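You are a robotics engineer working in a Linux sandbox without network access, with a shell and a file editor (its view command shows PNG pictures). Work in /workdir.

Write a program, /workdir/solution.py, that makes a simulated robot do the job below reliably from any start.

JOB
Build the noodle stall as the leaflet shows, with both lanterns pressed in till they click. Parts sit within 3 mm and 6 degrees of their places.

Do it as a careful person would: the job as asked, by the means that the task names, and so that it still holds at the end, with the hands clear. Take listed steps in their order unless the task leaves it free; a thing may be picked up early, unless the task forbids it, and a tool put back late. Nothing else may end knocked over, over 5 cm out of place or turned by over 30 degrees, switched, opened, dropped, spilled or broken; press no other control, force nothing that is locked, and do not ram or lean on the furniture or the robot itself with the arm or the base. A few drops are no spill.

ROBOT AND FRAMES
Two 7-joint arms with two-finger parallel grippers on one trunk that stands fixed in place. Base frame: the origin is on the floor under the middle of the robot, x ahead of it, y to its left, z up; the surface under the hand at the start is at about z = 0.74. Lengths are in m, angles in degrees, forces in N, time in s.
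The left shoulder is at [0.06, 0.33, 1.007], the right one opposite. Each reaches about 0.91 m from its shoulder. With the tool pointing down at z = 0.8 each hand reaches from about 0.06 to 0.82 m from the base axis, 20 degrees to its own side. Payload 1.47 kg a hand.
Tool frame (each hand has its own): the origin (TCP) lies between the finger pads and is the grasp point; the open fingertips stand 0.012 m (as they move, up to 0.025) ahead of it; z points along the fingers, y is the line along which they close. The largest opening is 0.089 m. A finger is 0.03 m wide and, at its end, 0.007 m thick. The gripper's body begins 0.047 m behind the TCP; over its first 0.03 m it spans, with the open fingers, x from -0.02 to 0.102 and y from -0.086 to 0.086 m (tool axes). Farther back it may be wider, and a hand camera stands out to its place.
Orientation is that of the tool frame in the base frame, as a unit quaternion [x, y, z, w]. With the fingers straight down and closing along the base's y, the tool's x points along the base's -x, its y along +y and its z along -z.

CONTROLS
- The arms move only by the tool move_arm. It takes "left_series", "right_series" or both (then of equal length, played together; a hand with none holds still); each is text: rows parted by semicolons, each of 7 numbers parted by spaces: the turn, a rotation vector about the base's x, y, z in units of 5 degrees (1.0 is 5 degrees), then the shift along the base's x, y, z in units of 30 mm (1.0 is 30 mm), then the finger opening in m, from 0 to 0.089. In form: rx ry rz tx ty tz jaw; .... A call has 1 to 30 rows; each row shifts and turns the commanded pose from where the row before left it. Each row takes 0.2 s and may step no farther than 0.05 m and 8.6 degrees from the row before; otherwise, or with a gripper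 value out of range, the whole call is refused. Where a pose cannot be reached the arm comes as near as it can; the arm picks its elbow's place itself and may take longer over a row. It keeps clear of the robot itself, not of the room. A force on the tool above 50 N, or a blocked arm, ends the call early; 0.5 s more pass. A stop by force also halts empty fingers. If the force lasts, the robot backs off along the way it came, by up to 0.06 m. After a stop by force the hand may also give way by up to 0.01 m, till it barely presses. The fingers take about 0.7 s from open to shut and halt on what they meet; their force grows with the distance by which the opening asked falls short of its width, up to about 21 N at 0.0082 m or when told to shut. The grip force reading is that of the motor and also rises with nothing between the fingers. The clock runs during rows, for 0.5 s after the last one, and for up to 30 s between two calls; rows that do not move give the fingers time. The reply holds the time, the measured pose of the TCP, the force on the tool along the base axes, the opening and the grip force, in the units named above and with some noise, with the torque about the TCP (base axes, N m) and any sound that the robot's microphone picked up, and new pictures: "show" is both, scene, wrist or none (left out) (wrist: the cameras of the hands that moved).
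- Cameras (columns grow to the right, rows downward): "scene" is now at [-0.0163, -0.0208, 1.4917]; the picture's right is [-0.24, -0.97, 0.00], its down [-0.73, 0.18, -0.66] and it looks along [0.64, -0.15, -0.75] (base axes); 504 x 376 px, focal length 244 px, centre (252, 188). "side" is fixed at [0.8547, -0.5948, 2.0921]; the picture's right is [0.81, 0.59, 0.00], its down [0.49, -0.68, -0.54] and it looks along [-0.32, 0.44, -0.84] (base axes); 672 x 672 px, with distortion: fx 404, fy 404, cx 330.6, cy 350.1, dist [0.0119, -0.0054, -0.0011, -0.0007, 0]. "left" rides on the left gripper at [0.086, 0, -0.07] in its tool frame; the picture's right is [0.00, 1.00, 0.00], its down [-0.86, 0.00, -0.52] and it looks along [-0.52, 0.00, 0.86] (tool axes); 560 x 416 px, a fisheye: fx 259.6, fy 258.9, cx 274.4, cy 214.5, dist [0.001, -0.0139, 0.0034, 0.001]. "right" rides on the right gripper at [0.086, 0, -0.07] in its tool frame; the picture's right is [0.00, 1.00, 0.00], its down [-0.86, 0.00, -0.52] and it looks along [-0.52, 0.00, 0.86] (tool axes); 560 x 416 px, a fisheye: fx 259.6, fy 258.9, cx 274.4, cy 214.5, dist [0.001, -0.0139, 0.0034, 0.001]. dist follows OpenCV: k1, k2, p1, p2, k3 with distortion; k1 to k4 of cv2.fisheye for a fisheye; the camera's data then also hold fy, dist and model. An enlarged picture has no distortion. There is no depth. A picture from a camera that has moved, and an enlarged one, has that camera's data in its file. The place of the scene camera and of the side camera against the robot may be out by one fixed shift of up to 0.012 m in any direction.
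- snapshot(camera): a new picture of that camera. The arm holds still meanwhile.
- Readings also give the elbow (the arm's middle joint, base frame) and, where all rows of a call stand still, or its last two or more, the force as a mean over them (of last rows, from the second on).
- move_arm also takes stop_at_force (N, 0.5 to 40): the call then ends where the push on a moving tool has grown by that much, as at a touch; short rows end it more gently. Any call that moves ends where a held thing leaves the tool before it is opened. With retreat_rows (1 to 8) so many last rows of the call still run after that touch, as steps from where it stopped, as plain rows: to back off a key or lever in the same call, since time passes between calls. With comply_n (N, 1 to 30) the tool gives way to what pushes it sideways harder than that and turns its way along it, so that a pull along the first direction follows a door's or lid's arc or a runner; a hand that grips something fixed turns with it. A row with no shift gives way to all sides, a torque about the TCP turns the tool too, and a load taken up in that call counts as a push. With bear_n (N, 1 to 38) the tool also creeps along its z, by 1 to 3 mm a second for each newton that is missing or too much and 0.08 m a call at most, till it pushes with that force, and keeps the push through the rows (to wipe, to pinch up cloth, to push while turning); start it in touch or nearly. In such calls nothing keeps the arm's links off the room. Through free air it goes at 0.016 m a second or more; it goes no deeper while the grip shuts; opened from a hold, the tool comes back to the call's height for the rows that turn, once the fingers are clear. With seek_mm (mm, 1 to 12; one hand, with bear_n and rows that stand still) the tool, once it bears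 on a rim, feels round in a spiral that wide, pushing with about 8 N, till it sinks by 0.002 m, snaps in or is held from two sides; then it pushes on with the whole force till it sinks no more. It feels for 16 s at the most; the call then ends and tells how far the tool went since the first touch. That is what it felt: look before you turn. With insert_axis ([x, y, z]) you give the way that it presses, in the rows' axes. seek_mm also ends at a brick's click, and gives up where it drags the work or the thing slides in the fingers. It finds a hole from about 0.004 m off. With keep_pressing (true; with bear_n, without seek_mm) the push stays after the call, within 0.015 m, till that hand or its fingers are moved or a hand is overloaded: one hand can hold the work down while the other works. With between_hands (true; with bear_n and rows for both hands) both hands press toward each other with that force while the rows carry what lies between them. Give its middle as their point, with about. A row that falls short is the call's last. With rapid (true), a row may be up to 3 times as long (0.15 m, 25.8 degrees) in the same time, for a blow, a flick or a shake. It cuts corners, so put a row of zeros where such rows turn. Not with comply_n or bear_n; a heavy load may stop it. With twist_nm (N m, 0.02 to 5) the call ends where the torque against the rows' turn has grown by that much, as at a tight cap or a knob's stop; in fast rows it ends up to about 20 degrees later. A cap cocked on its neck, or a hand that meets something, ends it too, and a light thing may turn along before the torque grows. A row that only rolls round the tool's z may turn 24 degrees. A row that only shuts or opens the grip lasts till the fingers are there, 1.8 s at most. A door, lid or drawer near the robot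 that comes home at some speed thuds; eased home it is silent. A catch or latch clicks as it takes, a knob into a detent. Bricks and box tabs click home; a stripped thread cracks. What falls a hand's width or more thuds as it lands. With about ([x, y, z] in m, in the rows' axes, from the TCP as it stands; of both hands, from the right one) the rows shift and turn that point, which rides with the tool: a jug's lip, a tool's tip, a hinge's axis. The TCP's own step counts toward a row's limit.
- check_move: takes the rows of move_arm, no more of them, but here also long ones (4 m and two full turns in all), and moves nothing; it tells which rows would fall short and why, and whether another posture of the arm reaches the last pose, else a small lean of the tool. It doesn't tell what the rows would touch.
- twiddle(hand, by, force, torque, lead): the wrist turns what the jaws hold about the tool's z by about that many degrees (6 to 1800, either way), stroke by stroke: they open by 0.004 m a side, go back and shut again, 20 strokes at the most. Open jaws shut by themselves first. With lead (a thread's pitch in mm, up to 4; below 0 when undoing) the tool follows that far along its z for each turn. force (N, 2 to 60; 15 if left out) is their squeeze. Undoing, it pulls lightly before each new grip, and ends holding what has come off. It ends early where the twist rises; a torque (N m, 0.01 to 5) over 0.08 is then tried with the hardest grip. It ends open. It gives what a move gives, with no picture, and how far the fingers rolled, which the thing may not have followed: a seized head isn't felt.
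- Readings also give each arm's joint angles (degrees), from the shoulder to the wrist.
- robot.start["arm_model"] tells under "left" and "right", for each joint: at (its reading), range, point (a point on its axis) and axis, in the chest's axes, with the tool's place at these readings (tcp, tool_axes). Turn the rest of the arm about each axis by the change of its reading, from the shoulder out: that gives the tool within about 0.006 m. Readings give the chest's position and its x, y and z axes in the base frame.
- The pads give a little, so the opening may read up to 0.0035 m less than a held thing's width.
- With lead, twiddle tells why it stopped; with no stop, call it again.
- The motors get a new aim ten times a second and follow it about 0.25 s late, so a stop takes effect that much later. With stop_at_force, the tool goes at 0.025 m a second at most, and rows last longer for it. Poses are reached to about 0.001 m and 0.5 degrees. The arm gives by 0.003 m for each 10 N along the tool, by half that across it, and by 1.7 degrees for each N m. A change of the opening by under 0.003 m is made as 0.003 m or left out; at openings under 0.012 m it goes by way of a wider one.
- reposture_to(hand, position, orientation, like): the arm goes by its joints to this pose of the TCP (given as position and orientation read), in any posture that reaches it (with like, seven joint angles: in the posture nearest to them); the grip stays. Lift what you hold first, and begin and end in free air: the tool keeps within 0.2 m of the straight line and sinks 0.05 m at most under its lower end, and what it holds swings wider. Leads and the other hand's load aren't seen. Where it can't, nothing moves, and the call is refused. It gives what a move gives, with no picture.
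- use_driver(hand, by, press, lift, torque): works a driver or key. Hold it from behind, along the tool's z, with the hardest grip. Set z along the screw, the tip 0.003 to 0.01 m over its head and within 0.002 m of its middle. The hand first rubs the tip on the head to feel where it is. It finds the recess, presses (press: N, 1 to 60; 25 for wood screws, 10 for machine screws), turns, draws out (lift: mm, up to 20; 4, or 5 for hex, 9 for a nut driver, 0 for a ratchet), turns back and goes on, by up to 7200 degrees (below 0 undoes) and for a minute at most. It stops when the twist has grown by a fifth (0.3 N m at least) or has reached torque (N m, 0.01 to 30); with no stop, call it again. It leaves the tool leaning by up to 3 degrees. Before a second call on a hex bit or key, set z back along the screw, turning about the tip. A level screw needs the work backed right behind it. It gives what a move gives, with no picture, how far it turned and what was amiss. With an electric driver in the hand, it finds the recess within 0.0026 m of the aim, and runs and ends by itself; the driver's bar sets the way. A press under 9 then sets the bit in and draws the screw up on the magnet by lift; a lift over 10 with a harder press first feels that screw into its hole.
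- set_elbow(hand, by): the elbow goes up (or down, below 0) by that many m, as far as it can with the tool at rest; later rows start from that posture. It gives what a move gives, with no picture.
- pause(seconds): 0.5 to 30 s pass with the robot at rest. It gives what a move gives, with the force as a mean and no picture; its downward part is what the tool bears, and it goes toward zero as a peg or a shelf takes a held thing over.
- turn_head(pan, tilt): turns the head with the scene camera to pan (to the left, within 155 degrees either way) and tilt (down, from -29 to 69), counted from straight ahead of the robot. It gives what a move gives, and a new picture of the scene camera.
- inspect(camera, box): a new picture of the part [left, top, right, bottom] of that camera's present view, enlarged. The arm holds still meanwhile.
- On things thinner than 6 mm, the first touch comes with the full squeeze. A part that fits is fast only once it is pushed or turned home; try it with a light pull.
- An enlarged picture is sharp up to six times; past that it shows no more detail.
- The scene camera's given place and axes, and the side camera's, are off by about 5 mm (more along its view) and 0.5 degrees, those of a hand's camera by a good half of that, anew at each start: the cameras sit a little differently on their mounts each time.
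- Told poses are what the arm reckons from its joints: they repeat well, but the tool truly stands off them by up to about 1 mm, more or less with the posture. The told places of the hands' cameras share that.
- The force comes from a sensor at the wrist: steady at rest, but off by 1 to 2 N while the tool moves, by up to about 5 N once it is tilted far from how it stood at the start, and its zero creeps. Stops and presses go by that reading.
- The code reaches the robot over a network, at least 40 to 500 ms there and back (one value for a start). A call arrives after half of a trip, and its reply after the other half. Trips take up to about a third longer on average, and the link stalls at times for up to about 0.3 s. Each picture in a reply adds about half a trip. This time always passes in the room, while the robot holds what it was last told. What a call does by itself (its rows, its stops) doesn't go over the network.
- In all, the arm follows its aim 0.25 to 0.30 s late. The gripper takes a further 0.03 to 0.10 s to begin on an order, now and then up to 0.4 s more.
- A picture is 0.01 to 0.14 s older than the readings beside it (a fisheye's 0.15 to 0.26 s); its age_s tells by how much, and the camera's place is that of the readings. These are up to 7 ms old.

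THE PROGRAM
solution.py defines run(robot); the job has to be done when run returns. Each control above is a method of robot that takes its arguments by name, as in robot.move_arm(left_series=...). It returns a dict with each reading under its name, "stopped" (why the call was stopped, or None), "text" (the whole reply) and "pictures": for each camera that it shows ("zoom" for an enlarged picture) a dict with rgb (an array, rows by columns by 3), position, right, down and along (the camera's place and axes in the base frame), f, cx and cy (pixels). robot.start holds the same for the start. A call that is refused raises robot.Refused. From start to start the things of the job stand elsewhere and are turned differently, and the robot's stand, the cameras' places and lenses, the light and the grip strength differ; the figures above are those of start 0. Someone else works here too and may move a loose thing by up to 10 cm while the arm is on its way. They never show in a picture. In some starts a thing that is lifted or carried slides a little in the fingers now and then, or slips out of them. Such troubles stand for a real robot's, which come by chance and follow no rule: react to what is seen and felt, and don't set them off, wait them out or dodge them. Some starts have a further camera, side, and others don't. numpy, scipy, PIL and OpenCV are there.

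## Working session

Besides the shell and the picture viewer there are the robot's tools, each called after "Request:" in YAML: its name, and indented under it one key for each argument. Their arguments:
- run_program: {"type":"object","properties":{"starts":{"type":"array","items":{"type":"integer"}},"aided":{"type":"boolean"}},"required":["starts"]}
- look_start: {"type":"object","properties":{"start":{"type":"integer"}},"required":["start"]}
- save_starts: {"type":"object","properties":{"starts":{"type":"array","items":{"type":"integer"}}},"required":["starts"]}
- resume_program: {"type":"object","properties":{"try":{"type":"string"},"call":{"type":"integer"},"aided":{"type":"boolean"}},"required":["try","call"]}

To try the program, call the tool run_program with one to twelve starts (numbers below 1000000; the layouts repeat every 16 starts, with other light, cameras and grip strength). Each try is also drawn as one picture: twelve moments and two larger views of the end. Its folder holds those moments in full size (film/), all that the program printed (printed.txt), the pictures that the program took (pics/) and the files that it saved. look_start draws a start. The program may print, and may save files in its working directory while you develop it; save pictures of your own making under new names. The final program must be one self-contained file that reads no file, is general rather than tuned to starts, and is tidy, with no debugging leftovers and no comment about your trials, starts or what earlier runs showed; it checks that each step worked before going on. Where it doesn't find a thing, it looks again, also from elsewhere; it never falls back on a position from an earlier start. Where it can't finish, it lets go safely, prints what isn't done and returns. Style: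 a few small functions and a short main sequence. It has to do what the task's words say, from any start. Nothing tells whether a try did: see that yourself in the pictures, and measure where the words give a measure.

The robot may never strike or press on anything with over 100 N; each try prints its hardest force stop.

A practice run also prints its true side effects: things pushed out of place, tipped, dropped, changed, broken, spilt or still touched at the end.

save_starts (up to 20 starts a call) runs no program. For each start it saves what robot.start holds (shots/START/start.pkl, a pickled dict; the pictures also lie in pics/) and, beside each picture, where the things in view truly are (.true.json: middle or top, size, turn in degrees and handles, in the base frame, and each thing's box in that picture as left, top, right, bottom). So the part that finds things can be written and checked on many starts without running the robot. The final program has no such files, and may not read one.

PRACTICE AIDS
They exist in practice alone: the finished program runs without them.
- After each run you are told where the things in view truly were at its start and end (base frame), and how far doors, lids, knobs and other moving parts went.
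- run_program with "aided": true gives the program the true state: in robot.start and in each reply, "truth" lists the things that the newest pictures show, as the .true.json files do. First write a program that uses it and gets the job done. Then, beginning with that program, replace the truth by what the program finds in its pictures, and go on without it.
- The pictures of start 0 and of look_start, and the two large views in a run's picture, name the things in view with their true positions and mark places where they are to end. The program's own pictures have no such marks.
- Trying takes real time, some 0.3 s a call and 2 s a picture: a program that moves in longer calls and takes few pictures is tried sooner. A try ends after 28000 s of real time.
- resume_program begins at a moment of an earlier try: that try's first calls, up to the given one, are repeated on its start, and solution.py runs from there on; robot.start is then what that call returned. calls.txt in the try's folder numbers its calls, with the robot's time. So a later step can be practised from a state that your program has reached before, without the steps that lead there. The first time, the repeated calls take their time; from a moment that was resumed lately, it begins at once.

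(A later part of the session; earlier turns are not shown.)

```bash
cd /workdir && cut -c1-190 runs/017_start15/debug.txt | sed 's/| seat $//; s/  */ /g' | grep -v "fit#.* post " | tail -95
```

```text
[473|287] off by [3.62 2.54 5.12] [-132.5, -42.1, 147.0, 64.1, 21.6, 79.4, 17.4]
[474|290] corrected left [-0.32 -0.53 -3.56] [ 0.01 0.01 -0.02]
[474|292] fit#3 window wall [0, 1, 2, 3] 0.83 moved [ 1.4 -0.6 2.2] [ 0.2 0.2 -0.5]
[474|292] sight foot [ 4.57 1.62 126.13] rot [ 0.07 0.13 -0.48] 
[481|294] lower 99.1 F6: went 100.3 hit False f [ 0.5 -0.2 -0.5] [ 4.6 80.5 14.1] tilt 0.2 yaw -90.6
[481|298] fit#8 window wall [4, 5, 6, 7] 0.65 moved [-0.3 0.6 0.2] [ 0.1 -0.1 -0.5]
[481|298] sight foot [-0.42 1.56 26.1 ] rot [ 0.31 0.19 -1.29] 
[491|303] lower 21.0 F6: went 17.4 hit True f [0.5 0.6 0.8] [ 5.2 80.2 -11.8] tilt 0.3 yaw -90.5
[491|307] sight foot [ 0.21 0.68 -0.5 ] rot [-0.1 -0.18 -1.83] 
[497|315] fit#18 window wall [12, 13, 14, 15] 0.75 moved [ 0.1 -1.1 0.3] [0.2 0.2 1.5]
[497|315] STEP post [ 48. 80. -12.] tilt 0.0 yaw -0.0
[512|319] ! | left hand out of reach, approached as far as the arm can: row 1
[512|319] elbow moved tool [-0. 0.2 -0.1] [-159.7, 63.0, 130.6, 134.4, -23.5, 88.7, 108.8] [-173.5, 50.8, 135.7, 135.3, -12.5, 83.8, 96.1]
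[512|320] ! | right hand out of reach, approached as far as the arm can: row 1
[512|320] elbow moved tool [-0.1 -0.2 0.2] 0 [-174.8, 41.3, 147.0, 137.5, -1.7, 74.1, 103.2]
[526|327] shut right 11.5 [ 58.7 -160. 97.5] tilt 20.5 yaw -124.1 roll 101 f [ 0.1 0.6 -0.3]
[535|333] corrected right [-1.27 -0.95 -0.45] [-0.01 0. -0.02]
[535|334] corrected left [ 0.62 -0.13 2.9 ] [-0.06 -0.1 0.03]
[535|335] sight foot [ -1.44 -1.88 121.2 ] rot [-0.7 0.36 -0.06] 
[542|337] lower 94.1 F6: went 94.5 hit False f [-0.1 0.1 -0.4] [48.2 81.9 14.4] tilt 0.3 yaw 19.5
[542|341] sight foot [ 0.87 1.92 26.69] rot [ 0.37 -0.21 0.05] 
[545|343] off by [-0.67 1.57 -1.25] [-133.4, -47.7, 147.4, 70.7, 46.2, 60.3, 109.1]
[552|346] lower 21.0 F6: went 17.0 hit True f [-0.1 0.5 0.1] [ 48.4 80.4 -12.5] tilt 0.1 yaw 19.7
[552|350] sight foot [ 0.13 -0.03 -0.17] rot [-0.05 -0.02 0. ] 
[559|358] DONE post foot [ 0.18 0.07 -0.18] rot [-0.14 -0.06 -0.06]
[559|358] STEP post [ 48. -80. -12.] tilt 0.0 yaw -0.0
[575|366] shut right 12.1 [ 54. -292.2 95.7] tilt 0.2 yaw -95.0 roll 78 f [ 0.5 0.3 -0.6]
[584|374] sight foot [ 0.78 -0.18 121.81] rot [-0.55 -0.36 -0.11] 
[590|376] lower 94.9 F6: went 95.6 hit False f [ 1. 0.4 -0.7] [ 48.1 -80.5 13.7] tilt 0.2 yaw 19.1
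[590|380] sight foot [ 0.15 -0.31 26.21] rot [0.09 0.21 0.02] 
[601|385] lower 21.0 F6: went 17.1 hit True f [0.4 0.7 0.2] [ 48.5 -79.7 -11.9] tilt 0.2 yaw 19.6
[601|389] sight foot [ 0.09 -0.39 -0.18] rot [-0.22 0.31 -0.02] 
[608|397] DONE post foot [ 0.15 -0.42 0.12] rot [-0.25 -0.29 -0. ]
[608|397] STEP post [-48. 80. -12.] tilt 0.0 yaw -0.0
[622|405] shut right 11.5 [ 54.4 -225.2 94.9] tilt 0.2 yaw -78.6 roll 68 f [ 0.8 0.3 -0.5]
[630|413] sight foot [ 0.3 -0.12 89.55] rot [ 0.05 0.2 -0.1 ] 
[636|415] lower 62.6 F6: went 62.6 hit False f [ 0.8 0.3 -0.6] [-47.1 80.3 15. ] tilt 0.3 yaw 34.4
[636|419] sight foot [ 1.13 0.03 26.9 ] rot [-0.08 -0.29 0.12] 
[646|424] lower 21.0 F6: went 16.6 hit True f [ 0.8 -0.4 -0.2] [-47.9 80.7 -11.6] tilt 0.3 yaw 34.5
[646|428] sight foot [-0.04 0.36 0.16] rot [ 0. -0.24 -0.08] 
[652|436] DONE post foot [-0.03 0.27 0.42] rot [ 0.04 -0.08 -0.06]
[652|436] STEP post [-48. -80. -12.] tilt 0.0 yaw -0.0
[668|444] shut right 11.5 [ 54.8 -345.7 95.4] tilt 0.2 yaw -78.8 roll 55 f [ 0. 0. -0.2]
[676|451] sight foot [ 1.41 1.44 92.07] rot [-0.01 -0.07 -0.11] 
[682|453] lower 64.7 F6: went 65.0 hit False f [ 0.7 0.2 -0.4] [-47.4 -80.1 14.9] tilt 0.1 yaw 19.4
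[682|457] sight foot [ 0.63 -0.04 26.94] rot [ 0. -0.07 -0.02] 
[689|459] lower 21.0 F6: went 17.1 hit True f [ 0.9 0.3 -0.6] [-47.5 -79.8 -11.9] tilt 0.1 yaw 19.5
[689|463] sight foot [ 0.51 -0.87 0.12] rot [-0.37 -0.13 0.07] 
[695|471] DONE post foot [ 0.36 -0.29 0.16] rot [-0.16 -0.13 -0.05]
[695|471] STEP counter plank [-48. -0. 40.] tilt 0.0 yaw -0.0
[700|473] fit#99 counter plank [84] 1.00 moved [-0.2 -0. -0.6] [ 0.1 -0.1 0. ]
[710|479] shut right 36.0 [-209.8 8.1 11.8] tilt 10.1 yaw -90.0 roll 126 f [ 1.2 0. -0.9]
[717|486] fit#103 counter plank [85, 86, 87, 88] 0.96 moved [0.8 0.3 0.1] [-0.1 -0.3 0.2]
[717|486] sight foot [ 1.75 1.14 99.39] rot [-0.02 -0.28 0.24] | seat [0.09 0.33 0.04]
[743|493] lower 93.0 F6: went 89.4 hit True f [ 0.9 0.5 -0.8] [-47.3 0.8 39.8] tilt 0.1 yaw -0.2
[743|497] sight foot [ 0.29 0.58 -0.35] rot [ 0.1 0.24 -0.12] | seat [0.49 0.26 0.34]
[750|505] DONE counter plank foot [ 0.85 0.84 -0.04] rot [-0.03 -0.09 -0.3 ]
[750|505] STEP pot [-48. -0. 40.] tilt 0.0 yaw -0.0
[758|509] fit#118 pot [97] 0.60 moved [ 0. 0.1 -1.4] [0.3 0.1 1.1]
[764|513] shut right 23.6 [-190.3 163.3 18.1] tilt 0.7 yaw -63.6 roll 97 f [ 0.6 0.6 -0.6]
[772|521] fit#122 pot [98, 99, 100, 101] 0.53 moved [-0. 1. -0.4] [-2.3 -0.3 0.1]
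[772|521] fit#123 pot [98, 99, 100, 101] 0.54 moved [-0. 0.2 -0.2] [ 0.2 -0.1 -0.8]
[772|521] sight foot [-0.23 -0.21 20.82] rot [-2.17 -0.37 0.07] | seat [0.41 0.89 0.31]
[781|525] lower 16.0 F6: went 12.7 hit False f [-0.4 0.1 2.4] [-46.7 1. 39.3] tilt 0.3 yaw -50.9
[781|529] fit#128 pot [102, 103, 104, 105] 0.53 moved [ 0. -0.4 -0. ] [-0.6 0.2 -0.4]
[781|529] fit#129 pot [102, 103, 104, 105] 0.53 moved [ 0. -0. 0.] [-0. -0. -0.4]
[781|529] fit#130 counter plank [102, 103, 104, 105] 0.86 moved [ 0.9 -0.4 -0.5] [-0. 0.7 0. ]
[781|529] sight foot [ 0.5 -0.86 -0.48] rot [-0.85 0.18 -0.05] | seat [ 1.32 0.51 -0.23]
[787|537] DONE pot foot [ 1.53 -0.2 -0.5 ] rot [ 0.05 0.01 -0.12]
[787|537] STEP lantern [-87. 86. -12.] tilt 0.0 yaw -0.0
[800|542] fit#135 lantern [110] 0.70 moved [-0.2 -0.4 -1. ] [ 1.7 -0.5 -0.5]
[807|546] shut right 21.7 [-120.1 -414.8 11.4] tilt 21.4 yaw 78.4 roll -143 f [-0.1 0.5 -0.7]
[820|555] fit#138 base [114] 0.09 moved [-0.2 0. -0.1] [ 0. -0. -0.]
[820|555] fit#139 lantern [111, 112, 113] 0.65 moved [0.9 0.3 0. ] [-0.1 0.3 0.2]
[820|555] sight foot [ 1.14 -0.17 29.47] rot [-0.56 0.23 -0.09] 
[828|558] lower 21.0 F6: went 15.2 hit True f [-0.1 0.9 -1.4] [-86.9 86.3 -10.2] tilt 0.2 yaw -22.2
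[833|562] relax from f [-1.2 0.2 6.6] went [-0.6 -0.6 0.4] [-0.05 0.33 0.46]
[833|562] press (7,) went [-0.4 -0.6 0.1] f [ 1.3 0.9 -1.8] [-87.1 85.7 -10.1] tilt 0.3 yaw -21.8
[836|563] ! | heard: snap
[840|567] relax from f [-1.6 1.3 24. ] went [-0.2 -0.5 0.4] [0.13 1.15 0.32]
[840|567] press (25,) went [-0.1 0.8 -2.5] f [ 1.4 2.7 -2.1] [-85.6 84.8 -12. ] tilt 2.2 yaw -22.1
[840|571] fit#143 base [118] 0.16 moved [-0.3 -0.1 -0.1] [-0. 0. 0.1]
[840|571] fit#144 lantern [115, 116, 117] 0.62 moved [-0. -0.5 1. ] [ 0.9 1.2 -0. ]
[840|571] fit#145 lantern [115, 116, 117] 0.61 moved [-0.2 0.1 -0.1] [0.3 0.3 0.2]
[840|571] sight foot [ 0.12 -0.07 0.56] rot [-0.3 -0.19 -0.1 ] 
[846|579] fit#148 base [122] 0.14 moved [-0.4 -0.1 -0.2] [ 0. -0. 0.]
[846|579] DONE lantern foot [-0.47 -0.38 0.84] rot [-0.84 0.33 0.04]
[846|579] STEP lantern [-87. -86. -12.] tilt 0.0 yaw -0.0
[859|584] fit#150 lantern [123] 0.82 moved [-0.9 -0.4 -0.3] [ 0.6 0.8 -0.7]
[866|588] shut right 22.0 [ 26.7 -401.5 12.9] tilt 16.6 yaw -31.6 roll -2 f [ 0.8 0.3 -1.6]
[869|590] TROUBLE no free way for the right arm
[869|590] end 677s real
```

```bash
cd /workdir; ls; wc -l src/*.py dev/*.py; ls runs
```

```text
all_scene.png
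dev
pics
runs
shots
solution.py
src
start0
truth_all.txt
v.png
v1.png
   159 src/a_geometry.py
   141 src/b_kit.py
   223 src/c_vision.py
   205 src/d_arm.py
   156 src/e_plan.py
   182 src/f_bench.py
   141 src/g_job.py
     8 dev/_r.py
     8 dev/build.py
   135 dev/debug.py
    14 dev/e1.py
    33 dev/e2.py
    17 dev/e3.py
    21 dev/e4.py
    36 dev/e5.py
    38 dev/e6.py
     4 dev/ed.py
    52 dev/explib.py
     9 dev/fits.py
    24 dev/m1.py
    31 dev/m2.py
    26 dev/m3.py
    23 dev/m4.py
    18 dev/m5.py
    19 dev/m6.py
    16 dev/m7.py
   104 dev/meas.py
    24 dev/mock.py
    12 dev/mont.py
    27 dev/p.py
  1207 dev/prog.py
    21 dev/rep.py
    12 dev/resume.py
    18 dev/show.py
    15 dev/t1.py
    10 dev/t10.py
    16 dev/t11.py
     7 dev/t2.py
    13 dev/t3.py
    15 dev/t4.py
    10 dev/t5.py
    12 dev/t6.py
    13 dev/t7.py
    14 dev/t8.py
    18 dev/t9.py
    15 dev/x1.py
    21 dev/x2.py
  3343 total
002_start15
003_start15
004_start5
005_start5
006_start15
007_start5
008_start5
009_start0
009_start12
009_start2
009_start5
010_start12
010_start2
011_start3
012_start0
012_start12
012_start3
012_start7
013_start15
014_start15
015_start15
016_start15
016_start5
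017_start15
```

```bash
cd /workdir; cat src/a_geometry.py src/b_kit.py
```

```text
"""Build the noodle stall in the leaflet's order.

Every part has a model made of convex solids. Parts are found by their colours, measured by
fitting the model's edges to the hand cameras' pictures, and put in with guarded moves.
Lengths are in mm, angles in degrees, and poses are 4 x 4 matrices.
"""
from functools import cached_property, lru_cache
from itertools import cycle, product

import cv2
import numpy as np
from numpy.linalg import inv, norm
from scipy.spatial import ConvexHull
from scipy.spatial.transform import Rotation

X, Y, Z = np.eye(3)


class Trouble(Exception):
    """A step did not work."""


# ---------------------------------------------------------------- poses and solids

def dot(a, b):
    return (a * b).sum(-1)


def unit(v):
    return v / np.maximum(norm(v, axis=-1, keepdims=True), 1e-9)


def pose(at=(0, 0, 0), turn=(0, 0, 0)):
    """Pose from a position and a rotation vector; stacks of them give a stack of poses."""
    at, turn = np.broadcast_arrays(np.asarray(at, float), np.asarray(turn, float))
    T = np.zeros(at.shape[:-1] + (4, 4))
    turns = Rotation.from_rotvec(turn.reshape(-1, 3).copy(), degrees=True)
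    T[..., :3, :3] = turns.as_matrix().reshape(at.shape + (3,))
    T[..., :3, 3], T[..., 3, 3] = at, 1
    return T


def spins(angles):
    return pose(turn=np.multiply.outer(angles, Z))


def rotvec(T):
    return Rotation.from_matrix(T[..., :3, :3]).as_rotvec(degrees=True)


def angle(a, b):
    return np.degrees(np.arctan2(norm(np.cross(a, b), axis=-1), dot(a, b)))


def swing(a, b):
    """Rotation vector of the shortest turn from direction a to direction b."""
    return unit(np.cross(a, b) + 1e-7 * np.cross(a, X + 2 * Y)) * angle(a, b)[..., None]


def carry(T, points):
    moved = np.atleast_2d(points) @ np.swapaxes(T[..., :3, :3], -1, -2) + T[..., None, :3, 3]
    return moved[..., 0, :] if np.ndim(points) == 1 else moved


def raised(T, height):
    return pose(np.multiply.outer(height, Z)) @ T


def along_edges(edges, step):
    """Evenly spaced points on the edges, and the edges' directions there."""
    ways = edges[:, 1] - edges[:, 0]
    ends = np.cumsum(norm(ways, axis=1))
    marks = np.arange(step / 2, ends[-1] if len(ends) else 0, step)
    i = np.searchsorted(ends, marks)
    return edges[i, 1] - unit(ways[i]) * (ends[i] - marks)[:, None], unit(ways[i])


class Solid:
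    """A convex solid lofted through rings. An edge is two ends and two face normals."""

    def __init__(self, colour, *rings):
        v = np.array(rings, float)
        w = np.roll(v, -1, 1)
        sides = unit(np.cross((w - v)[:-1] + (w - v)[1:], np.diff(v + w, axis=0)))
        caps = unit(np.cross(v, w).sum(1))[:, None].repeat(v.shape[1], 1)
        faces = np.concatenate([-caps[:1], sides, caps[-1:]])
        around = np.stack([v, w, faces[:-1], faces[1:]], 2)
        lengthwise = np.stack([v[:-1], v[1:], sides, np.roll(sides, 1, 1)], 2)
        self.colour, self.corners = colour, v.reshape(-1, 3)
        self.edges = np.concatenate([around, lengthwise]).reshape(-1, 4, 3)
        self.hull = ConvexHull(self.corners)
        self.planes = np.unique(self.hull.equations.round(5), axis=0)
        self.centre = self.corners.mean(0)
        self.radius = norm(self.corners - self.centre, axis=1).max()

    def depth(self, points):
        """How far inside the solid each point lies."""
        return -(points @ self.planes[:, :3].T + self.planes[:, 3]).max(-1)

    def hides(self, points, eye):
        outside = points @ self.planes[:, :3].T + self.planes[:, 3] + 0.3
        slope = (eye - points) @ self.planes[:, :3].T
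        crossing = -outside / np.where(slope == 0, 1e-9, slope)
        return np.where(slope < 0, crossing, 0).max(1) < np.where(slope >= 0, crossing, 1).min(1)

    def skin(self, area):
        """Points strewn over the surface, one for each such area, and their normals."""
        rng = np.random.default_rng(0)
        triangles = self.corners[self.hull.simplices]
        sizes = norm(np.cross(*(triangles[:, 1:] - triangles[:, :1]).swapaxes(0, 1)), axis=1) / 2
        i = np.searchsorted(np.cumsum(sizes), np.arange(area / 2, sizes.sum(), area))
        weights = rng.dirichlet(np.ones(3), len(i))
        return (triangles[i] * weights[..., None]).sum(1), self.hull.equations[i, :3]


class Shape:
    """Solids, with the outlines of holes (marks) in their top faces."""

    def __init__(self, *solids, marks=()):
        rims = [np.stack([m, np.roll(m, -1, 0), 0 * m + Z, 0 * m - Z], 1) for m in marks]
        self.solids = solids
        self.edges = np.concatenate([s.edges for s in solids] + rims)
        self.corners = np.concatenate([s.corners for s in solids])
        area = sum(s.hull.area for s in solids) / 300
        skins = [s.skin(area) for s in solids]
        self.skin, self.normals = (np.concatenate(column) for column in zip(*skins))
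        self.colours = np.repeat([s.colour for s in solids], [len(p) for p, _ in skins])
        sharp = self.edges[dot(self.edges[:, 2], self.edges[:, 3]) < 0.85]
        self.outline = np.concatenate([self.corners, along_edges(sharp, 5)[0], self.skin])

    def contains(self, points):
        return any((s.depth(points) > 0).any() for s in self.solids)


def circle(radius, z, x=0, y=0):
    a = np.radians(np.arange(0, 360, 15))
    return np.c_[np.cos(a), np.sin(a), 0 * a] * radius + (x, y, z)


def oblong(dx, dy, z, x=0, y=0):
    return np.array([(-1, -1, 0), (1, -1, 0), (1, 1, 0), (-1, 1, 0)]) * (dx / 2, dy / 2, 0) + (x, y, z)


def box(colour, dx, dy, bottom, top, x=0, y=0):
    return Solid(colour, oblong(dx, dy, bottom, x, y), oblong(dx, dy, top, x, y))


def lathe(colour, *profile, x=0, y=0):
    return Solid(colour, *(circle(radius, z, x, y) for radius, z in profile))


def sheet(colour, thickness, *outline):
    """A flat piece standing across x, from its outline in (y, z)."""
    return Solid(colour, *([(x, y, z) for y, z in outline] for x in (-thickness / 2, thickness / 2)))


def beam(colour, length, *outline):
    """A piece lying along y, from its outline in (x, z)."""
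    return Solid(colour, *([(x, y, z) for x, z in outline] for y in (length / 2, -length / 2)))


# ---------------------------------------------------------------- the kit

WOOD, BROWN, BLUE, RED, TEAL, BLACK, WHITE, MAT, TABLE, KNOWN = range(10)
MAT_TOP, TABLE_TOP = -18, -27
PAIR = (-1, 1)


class Kind:
    """A sort of part. It stands on its origin and is gripped across its x axis at its hub.

    colour    what it is searched by
    bites     how far the fingertips may pass the hub, best first
    shifts    how far along y from the hub it may be gripped
    sink      how far it goes down from meeting the stall until it is seated
    turns     the turns about z that leave it the same
    downs     its directions that can point down when it lies about
    bearer    the sort of part that it rests on, if that is not the base
    """

    def __init__(self, name, shape, colour, hub=0, width=0, bites=(), shifts=(0,), sink=12,
                 turns=(0, 180), downs=(-Z, X), bearer=None):
        self.name, self.shape, self.colour, self.hub, self.width = name, shape, colour, hub * Z, width
        self.bites, self.shifts, self.sink, self.bearer = bites, shifts, sink, bearer
        self.turns, self.round = spins(turns), len(turns) > 2
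        self.rests = [self.rest(down) for down in downs]

    def rest(self, down):
        """Its pose on a level floor at z = 0, with the hub over the origin."""
        planes = ConvexHull(self.shape.corners).equations
        clearance = -(planes[:, :3] @ self.shape.skin.mean(0) + planes[:, 3])
        face = planes[np.argmax(planes[:, :3] @ down / clearance), :3]
        T = pose(turn=swing(face, -Z)) @ pose(-self.hub)
        return raised(T, -carry(T, self.shape.corners)[:, 2].min())


def card(colour, length, height):
    y = length / 2
    return Shape(sheet(colour, 4, (2 - y, 0), (y - 2, 0), (y, 2), (y, height), (-y, height), (-y, 2)))


def rails(x, y, length, gap):
    return [box(WOOD, 6, length, MAT_TOP, MAT_TOP + 12.5, x + side * (gap + 6) / 2, y) for side in PAIR]


def bushing(x, y, radius):
    return lathe(WOOD, (radius, MAT_TOP), (radius, MAT_TOP + 12), x=x, y=y)


ANY = range(0, 360, 15)
STOOL = Kind("stool", Shape(lathe(WOOD, (4, 0), (5, 1), (5, 32)),
                            lathe(BLUE, (12, 32), (12, 40.3), (10.6, 42))),
             BLUE, 36.5, 24, (8, 5, 3), turns=ANY, downs=(-Z, X, Z))
LANTERN = Kind("lantern", Shape(lathe(WOOD, (2.2, 0), (3, 1), (3, 12)), lathe(BLACK, (5.5, 12), (5.5, 15.5)),
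                                lathe(BLACK, (3.5, 15.5), (3.5, 45.5)), lathe(BLACK, (6, 77.5), (6, 80.5)),
                                lathe(RED, (6, 45.5), (10.3, 49), (12, 55.5), (12, 67.5), (10.3, 74), (6, 77.5))),
               RED, 61.5, 24, (10, 7, 4), turns=ANY, downs=(X,))
POST = Kind("post", Shape(lathe(WOOD, (4.5, 0), (6, 1.5), (6, 124)), lathe(WOOD, (3.5, 124), (3.5, 134), (1.9, 136))),
            WOOD, 110, 12, (22, 10, 4), turns=ANY, downs=(X,))
BLOCK = Kind("counter block", Shape(Solid(BROWN, oblong(19, 129, 0), oblong(22, 132, 1.5), oblong(22, 132, 52))),
             BROWN, 42, 22, (12, 6), (0, -15, 15))
PLANK = Kind("counter plank", Shape(box(WOOD, 36, 188, 0, 7),
                                    marks=[circle(11.5, 7), circle(6.75, 7, y=80), circle(6.75, 7, y=-80)]),
             WOOD, 3.5, 36, (7.5, 4.5), (0, -20, 20), sink=84, downs=(-Z,), bearer=POST)
POT = Kind("pot", Shape(lathe(BLACK, (10, 0), (11, 1), (11, 22)), lathe(WOOD, (12, 22), (12, 25)),
                        lathe(WOOD, (3, 25), (3, 31))),
           (WOOD, BLACK), 22, 24, (10, 6, 3), sink=7, turns=ANY, bearer=PLANK)
GABLE = Kind("gable beam", Shape(sheet(BROWN, 14, (-54, 0), (54, 0), (54, 27.8), (0, 50.5), (-54, 27.8)),
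                                 *(box(BROWN, 14, 9.4, 0, 11, y=side * 58.7) for side in PAIR),
                                 *(box(BROWN, 14, 5.6, 0, 18, y=side * 66.2) for side in PAIR)),
             BROWN, 34, 14, (12, 6), (0, -12, 12), bearer=POST)
CURTAIN = Kind("curtain", Shape(box(WOOD, 6, 186, 36, 42), box(BLUE, 2, 136, 0, 36)),
               WOOD, 39, 6, (9, 5), (0, -15, 15), sink=7, turns=(0,), downs=(X, -X), bearer=GABLE)
ROOF = Kind("roof", Shape(beam(TEAL, 200, (-72, 3.5), (-70.5, 0), (0, 30.5), (0, 34.5)),
                          beam(TEAL, 200, (0, 34.5), (0, 30.5), (70.5, 0), (72, 3.5)),
                          box(BROWN, 14, 200, 31.5, 49.5), marks=[oblong(4.5, 85.2, 49.5)]),
            TEAL, 42, 14, (8, 5, 2), (0, -20, 20), sink=4, turns=(0,), downs=(-Z,), bearer=GABLE)
MENU = Kind("menu wall", card(WOOD, 136, 108), WOOD, 98, 4, (15, 8), (0, -15, 15), turns=(0,), downs=(X, -X))
WINDOW = Kind("window wall", card(WOOD, 64, 78), WOOD, 68, 4, (15, 8), downs=(X,))
SIGN = Kind("sign", card(WHITE, 84, 42), WHITE, 32, 4, (12, 6), sink=10, turns=(0,), downs=(X, -X), bearer=ROOF)

# The base and the bench round it, measured from the middle of the four post holes.
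PLATE = box(WOOD, 170, 200, MAT_TOP, 0, x=-20)
BASE = Kind("base", Shape(PLATE, marks=[
    *(circle(6.2, 0, x, y) for x in (-48, 48) for y in (-80, 80)),
    *(circle(5.2, 0, -87, y) for y in (-46, 0, 46)), *(circle(3.15, 0, -87, y) for y in (-86, 86)),
    *(oblong(65.1, 4.4, 0, 5, y) for y in (-80, 80)), oblong(4.4, 137.1, 0, 48), oblong(23.2, 133.2, 0, -48)]),
    WOOD, turns=(0,), downs=(-Z,))
BENCH = Kind("bench", Shape(
    box(MAT, 327, 836, TABLE_TOP, MAT_TOP, x=-75.5),
    *(box(WOOD, 48, 8, MAT_TOP, -8, -210, y) for y in (-40, 50)),
    *rails(-163, -270, 111, 3), *rails(-115, 300, 110, 4.5), *rails(-211, 300, 68, 4.5),
    *rails(-163, 250, 50, 4.5), *rails(-163, 350, 50, 4.5),
    *(bushing(55, y, 12) for y in (-165, -225, -285, -345)), *(bushing(-5, y, 11) for y in (-165, -225, -285)),
    bushing(-5, -345, 9), bushing(-65, -345, 9),
    box(BLUE, 280, 270, TABLE_TOP, 80, 245, -490), box(WHITE, 1200, 100, TABLE_TOP, 2000, 0, -675)), MAT)
BASE_ON_MAT = Kind("base", Shape(PLATE, *(box(MAT, 170, 40, TABLE_TOP, MAT_TOP, -20, y) for y in (-125, 125))),
                   WOOD, turns=(0,), downs=(-Z,))
LEAFLET = Kind("leaflet", Shape(beam(WHITE, 420, (0, 0), (130, 0), (125.5, 269))), WHITE, turns=(0,), downs=(-Z,))

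# What is packed: in a rack (x, y, z) or loose (None).
PACKED = [(ROOF, None), (BLOCK, None), *[(GABLE, None)] * 2, *[(LANTERN, None)] * 2, *[(STOOL, None)] * 3,
          (POT, None), (PLANK, (-210, 5, -8)), (CURTAIN, (-163, -270, MAT_TOP)), (MENU, (-115, 300, MAT_TOP)),
          (SIGN, (-211, 300, MAT_TOP)), *((WINDOW, (-163, y, MAT_TOP)) for y in (250, 350)),
          *((POST, (55, y, MAT_TOP)) for y in (-165, -225, -285, -345))]

# The leaflet's steps: what goes where on the base.
STEPS = [(BLOCK, pose((-48, 0, -12))), *((STOOL, pose((-87, y, -12))) for y in (0, 46, -46)),
         (MENU, pose((48, 0, -12))), *((WINDOW, pose((5, y, -12), 90 * Z)) for y in (-80, 80)),
         *((POST, pose((x, y, -12))) for x in (48, -48) for y in (80, -80)),
         (PLANK, pose((-48, 0, 40))),
         (POT, pose((-48, 0, 40))), *((LANTERN, pose((-87, y, -12))) for y in (86, -86)),
         *((GABLE, pose((0, y, 112), 90 * Z)) for y in (80, -80)),
         (CURTAIN, pose((-58.7, 0, 87))), (ROOF, pose((0, 0, 132))), (SIGN, pose((0, 0, 171.5)))]


class Thing:
    """A part, or anything else that is in the way, and where it is (None: not known)."""

    def __init__(self, kind, T=None):
        self.kind, self.shape, self.T, self.goal = kind, kind.shape, T, None

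    @property
    def hub(self):
        return carry(self.T, self.kind.hub)

    @property
    def corners(self):
        return carry(self.T, self.shape.corners)

    def aligned(self, goal):
        """Of the poses that are as good as the goal, the one nearest to the present pose."""
        choices = goal @ (spins(np.arange(0, 360, 0.25)) if self.kind.round else self.kind.turns)
        return choices[np.argmin(norm(rotvec(inv(choices) @ self.T), axis=1))]

    def error(self, goal):
        """How far its middle is from that pose, and by how much it is turned from it."""
        offset = inv(self.aligned(goal)) @ self.T
        middle = (self.shape.corners.min(0) + self.shape.corners.max(0)) / 2
        return norm(carry(offset, middle) - middle), norm(rotvec(offset))
```

```bash
cd /workdir; cat src/c_vision.py
```

```text
# ---------------------------------------------------------------- seeing

# Colours as (log red/green, log blue/green).
PALETTE = [(WOOD, 0.35, -0.63), (WOOD, 0.38, -0.85), (BROWN, 0.56, -0.52), (BROWN, 0.85, -0.6),
           (RED, 1.7, -0.3), (BLUE, -0.55, 0.38), (TEAL, -0.75, -0.1), (BLUE, -0.25, 0.25),
           (WHITE, 0.05, -0.05), (MAT, -0.09, -0.14), (TABLE, 0.2, -0.32)]


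def camera_pose(picture):
    T = pose(np.array(picture["position"]) * 1000)
    axes = np.column_stack([picture[axis] for axis in ("right", "down", "along")])
    T[:3, :3] = Rotation.from_matrix(axes).as_matrix()
    return T


class View:
    """An enlarged picture (these have no distortion) with its camera's pose and what hangs before it."""

    def __init__(self, picture, T, screens=()):
        self.rgb, self.T, self.screens = picture["rgb"].astype(np.float32), T, list(screens)
        self.f, self.centre = picture["f"], np.array([picture["cx"], picture["cy"]]) - 0.5
        self.size = np.array(self.rgb.shape[1::-1])
        self.tones = cv2.GaussianBlur(16 * np.sqrt(self.rgb + 4), (0, 0), 0.8)

    def project(self, points, camera=None):
        local = carry(inv(self.T if camera is None else camera), points)
        return local[..., :2] / np.maximum(local[..., 2:], 1) * self.f + self.centre

    def shows(self, pixels, border=0):
        return ((pixels >= border) & (pixels <= self.size - 1 - border)).all(-1)

    def on_level(self, pixels, z):
        rays = np.c_[(pixels - self.centre) / self.f, np.ones(len(pixels))] @ self.T[:3, :3].T
        return self.T[:3, 3] + rays * (z - self.T[2, 3]) / np.minimum(rays[:, 2:], -0.01)

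    @cached_property
    def names(self):
        """Each pixel's colour name."""
        smooth = cv2.GaussianBlur(self.rgb, (0, 0), 1)
        light = np.log(smooth + 6) + 0.35 * (smooth / 255) ** 4
        red, blue = light[..., 0] - light[..., 1], light[..., 2] - light[..., 1]
        nearest = np.argmin([(red - r) ** 2 + (blue - b) ** 2 for _, r, b in PALETTE], 0)
        names = np.array([name for name, _, _ in PALETTE], np.uint8)[nearest]
        bright = smooth.max(2)
        dark = bright < np.maximum(cv2.blur(bright, (25, 25)) * 0.65, np.where(names == WHITE, 70, 28))
        names[dark & np.isin(names, (WHITE, MAT, TABLE))] = BLACK
        return names

    def colours(self, known):
        """The colour names, with KNOWN where a known thing stands that is not the mat."""
        mask = np.zeros_like(self.names)
        for thing in known + self.screens:
            for solid in thing.shape.solids:
                corners = carry(thing.T, solid.corners)
                corners = corners[dot(corners - self.T[:3, 3], self.T[:3, 2]) > 15]
                if len(corners) and solid.colour != MAT:
                    hull = cv2.convexHull(self.project(corners).round().astype(np.int32))
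                    alike = np.isin(self.names, (solid.colour, BLACK, TABLE) + (WOOD,) * (solid.colour == BROWN))
                    mask |= cv2.polylines(cv2.fillConvexPoly(0 * mask, hull, 1), [hull], True, 1, 4) & alike
        return np.where(mask, KNOWN, self.names)

    def contrast(self, pixels, normals, reach):
        """The strength of edges across each normal, from -reach to reach pixels."""
        line = pixels[:, None] + np.arange(-reach - 1, reach + 2)[:, None] * normals[:, None]
        aside = normals[:, None, ::-1] * (1.5, -1.5)
        tones = sum(cv2.remap(self.tones, (line + k * aside).astype(np.float32), None, cv2.INTER_LINEAR,
                              borderMode=cv2.BORDER_REPLICATE) for k in (-1, 0, 1))
        return norm(tones[:, 2:] - tones[:, :-2], axis=2) / 6


def hidden(points, eye, things):
    """Which points these things hide from the eye."""
    result = np.zeros(len(points), bool)
    for thing in things:
        local, origin = carry(inv(thing.T), points), carry(inv(thing.T), eye)
        rays = unit(local - origin)
        for solid in thing.shape.solids:
            near = ~result & (norm(np.cross(rays, solid.centre - origin), axis=1) < solid.radius)
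            if near.any() and solid.depth(origin) < 0:
                result[near] = solid.hides(local[near], origin)
    return result


def visible_edges(thing, view, others):
    """Points on the thing's edges that the view should show, and the edges' normals in the picture."""
    edges, eye = thing.shape.edges, carry(inv(thing.T), view.T[:3, 3])
    first, second = (dot(edges[:, i], eye - edges[:, 0]) > 0 for i in (2, 3))
    drawn = (first != second) | (first & (dot(edges[:, 2], edges[:, 3]) < 0.85))
    points, ways = along_edges(edges[drawn], 4 * norm(eye - thing.kind.hub) / view.f)
    points, ahead = carry(thing.T, points), carry(thing.T, points + ways)
    keep = view.shows(view.project(points), 5)
    keep[keep] = ~hidden(points[keep], view.T[:3, 3], [thing] + others + view.screens)
    return points[keep], unit(view.project(ahead[keep]) - view.project(points[keep]))[:, ::-1] * (1, -1)


def nearest_edges(contrast, expected, window):
    """For each row of contrast: the offset of the edge that suits the expected one, and its strength."""
    before, peak, after = contrast[:, :-2], contrast[:, 1:-1], contrast[:, 2:]
    offsets = np.arange(peak.shape[1]) - peak.shape[1] // 2
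    offsets = offsets + (0.5 * (before - after) / np.minimum(before - 2 * peak + after, -1e-6)).clip(-1, 1)
    strength = np.where((peak >= before) & (peak > after) & (peak > 2), peak / (peak + 4), 0)
    best = np.argmax(strength * np.exp(-0.5 * ((offsets - expected[:, None]) / window) ** 2), 1)
    rows = np.arange(len(best))
    return offsets[rows, best], strength[rows, best]


def best_match(contrast, jacobian, spread):
    """The step within the spread that lays the most model points on edges."""
    rng, step = np.random.default_rng(0), np.zeros(len(spread))
    chosen = rng.permutation(len(contrast))[:300]
    strength, jacobian = (contrast / (contrast + 6))[chosen].astype(np.float32), jacobian[chosen]
    reach = strength.shape[1] // 2
    for share, blur in ((1, 2.5), (0.35, 1.5), (0.12, 0.7)):
        smooth = cv2.GaussianBlur(strength, (0, 1), blur)
        trials = step + rng.normal(size=(3000, len(spread))) * spread * share * rng.uniform(0.1, 1.3, (3000, 1))
        columns = (trials @ jacobian.T + reach).round().clip(0, 2 * reach).astype(int)
        scores = smooth[np.arange(len(smooth)), columns].mean(1) - 0.004 * ((trials / spread) ** 2).sum(1)
        step = trials[np.argmax(scores)]
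    return step


def fit(thing, views, others, spread, axes=np.eye(4), camera_spread=(0,) * 6):
    """Move the thing until its edges lie on the pictures' edges; return the share of them that do.

    spread says how far its pose may be off, in shifts along and turns about the given axes.
    With camera_spread, one correction to the views' cameras is found and applied as well.
    """
    frame = pose(thing.hub, rotvec(axes))
    spread = np.r_[spread, camera_spread].astype(float)
    basis, spread = np.eye(12)[spread > 0], spread[spread > 0]
    total = np.zeros(len(spread))

    def motions(step):
        twist = step @ basis
        return frame @ pose(twist[:3], twist[3:6]) @ inv(frame), pose(twist[6:9], twist[9:])

    nudges = [motions(step) for step in 0.1 * np.eye(len(spread))]
    for reach in (45, 8, 6):
        jacobian, contrast = [], []
        for view in views:
            points, normals = visible_edges(thing, view, others)
            if len(points):
                pixels = view.project(points)
                jacobian.append(np.column_stack([dot(view.project(carry(move, points), view.T @ camera) - pixels,
                                                     normals) * 10 for move, camera in nudges]))
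                contrast.append(view.contrast(pixels, normals, reach))
        if sum(map(len, contrast)) < 15:
            return 0.0
        jacobian, contrast = np.concatenate(jacobian), np.concatenate(contrast)
        step = best_match(contrast, jacobian, spread) if reach > 8 else 0 * total
        for window in (3, 2, 1.5, 1, 1):
            offsets, strength = nearest_edges(contrast, jacobian @ step, window)
            weighted = jacobian.T * strength / (1 + ((offsets - jacobian @ step) / (0.6 * window)) ** 2) ** 2
            step = np.linalg.solve(weighted @ jacobian + np.diag(spread ** -2), weighted @ offsets - total / spread ** 2)
        move, camera = motions(step)
        total, thing.T = total + step, move @ thing.T
        for view in views:
            view.T = view.T @ camera
    return float(np.mean((strength > 0) & (np.abs(offsets - jacobian @ step) < 1.2)))


def colour_fill(shape, poses, views, colours):
    """For each pose, how well the pictures' colours bear the shape out, from -1 to 1."""
    gain, weight = np.zeros(len(poses)), np.full(len(poses), 10.0)
    points, normals = carry(poses, shape.skin), shape.normals @ poses[:, :3, :3].swapaxes(1, 2)
    for view, names in zip(views, colours):
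        pixels = view.project(points)
        facing = dot(normals, unit(view.T[:3, 3] - points)).clip(0) * view.shows(pixels)
        u, v = np.moveaxis(pixels.clip(0, view.size - 1).round().astype(int), -1, 0)
        seen = names[v, u]
        gain += dot(facing, np.where(seen == shape.colours, 1, -1 * np.isin(seen, (MAT, TABLE))))
        weight += dot(facing, np.where(seen == KNOWN, 0.3, 1))
    return gain / weight


def guesses(kind, views, colours, floor):
    """Likely poses of a loose thing, best first. floor gives the height under points (NaN: not there)."""
    rng, found = np.random.default_rng(0), []
    grid = np.ptp(kind.shape.corners, axis=0).max() / 12 + 3
    patches = [np.argwhere(cv2.erode(np.isin(names, kind.colour).astype(np.uint8), np.ones((3, 3))))[::2, ::-1]
               for names in colours]

    def placed(rest, places):
        at = np.c_[places[:, :2], np.nan_to_num(floor(places), nan=floor(None))]
        return pose(at, places[:, 2:] * Z) @ rest

    for rest in kind.rests:
        height = floor(None) + carry(rest, kind.hub)[2]
        spots = np.concatenate([view.on_level(pixels, height)[:, :2] for view, pixels in zip(views, patches)])
        cells, counts = np.unique((spots[np.isfinite(floor(spots))] / grid).round(), axis=0, return_counts=True)
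        yaws = range(0, 360, 15) if abs(rest[2, 2]) < 0.9 else [0] if kind.round else range(-90, 90, 15)
        places = np.array([(*cell * grid, yaw) for cell in cells[np.argsort(-counts)[:3000 // len(yaws)]] for yaw in yaws])
        if len(places):
            fills = colour_fill(kind.shape, placed(rest, places), views, colours)
            for _ in range(4):
                place = places[np.argmax(fills)]
                fills[norm(places[:, :2] - place[:2], axis=1) < 2.5 * grid] = -2
                for share in (1, 0.5, 0.2):
                    trials = place + rng.normal(size=(200, 3)) * (grid, grid, 12) * share * (np.arange(200) > 0)[:, None]
                    scores = colour_fill(kind.shape, placed(rest, trials), views, colours)
                    place = trials[np.argmax(scores)]
                found.append((scores.max(), placed(rest, place[None])[0]))
    return [T for fill, T in sorted(found, key=lambda guess: -guess[0]) if fill > 0.15]


def ribbing(T, views):
    """How plainly the pictures show rows of tiles on the front slope of a roof in this pose."""
    points = carry(T, [(-x, y, 34.5 - 0.43 * x) for x in range(20, 65) for y in (-60, 0, 60)])
    contrasts = []
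    for view in views:
        pixels, above = view.project(points), angle(view.T[:3, 3] - points, Z) < 45
        across = unit(view.project(points + T[:3, 0]) - pixels)
        contrasts.append(view.contrast(pixels, across, 0)[above & view.shows(pixels, 5)])
    return np.median(np.r_[np.concatenate(contrasts).ravel(), 0])


def best_fit(kind, poses, views, spread, least):
    """Fit from each of these poses; the best outcome, or None if too few edges bear it out."""
    trials = [Thing(kind, T) for T in poses]
    supports = [fit(trial, views, [], spread) for trial in trials]
    return trials[np.argmax(supports)].T if max(supports, default=0) > least else None
```

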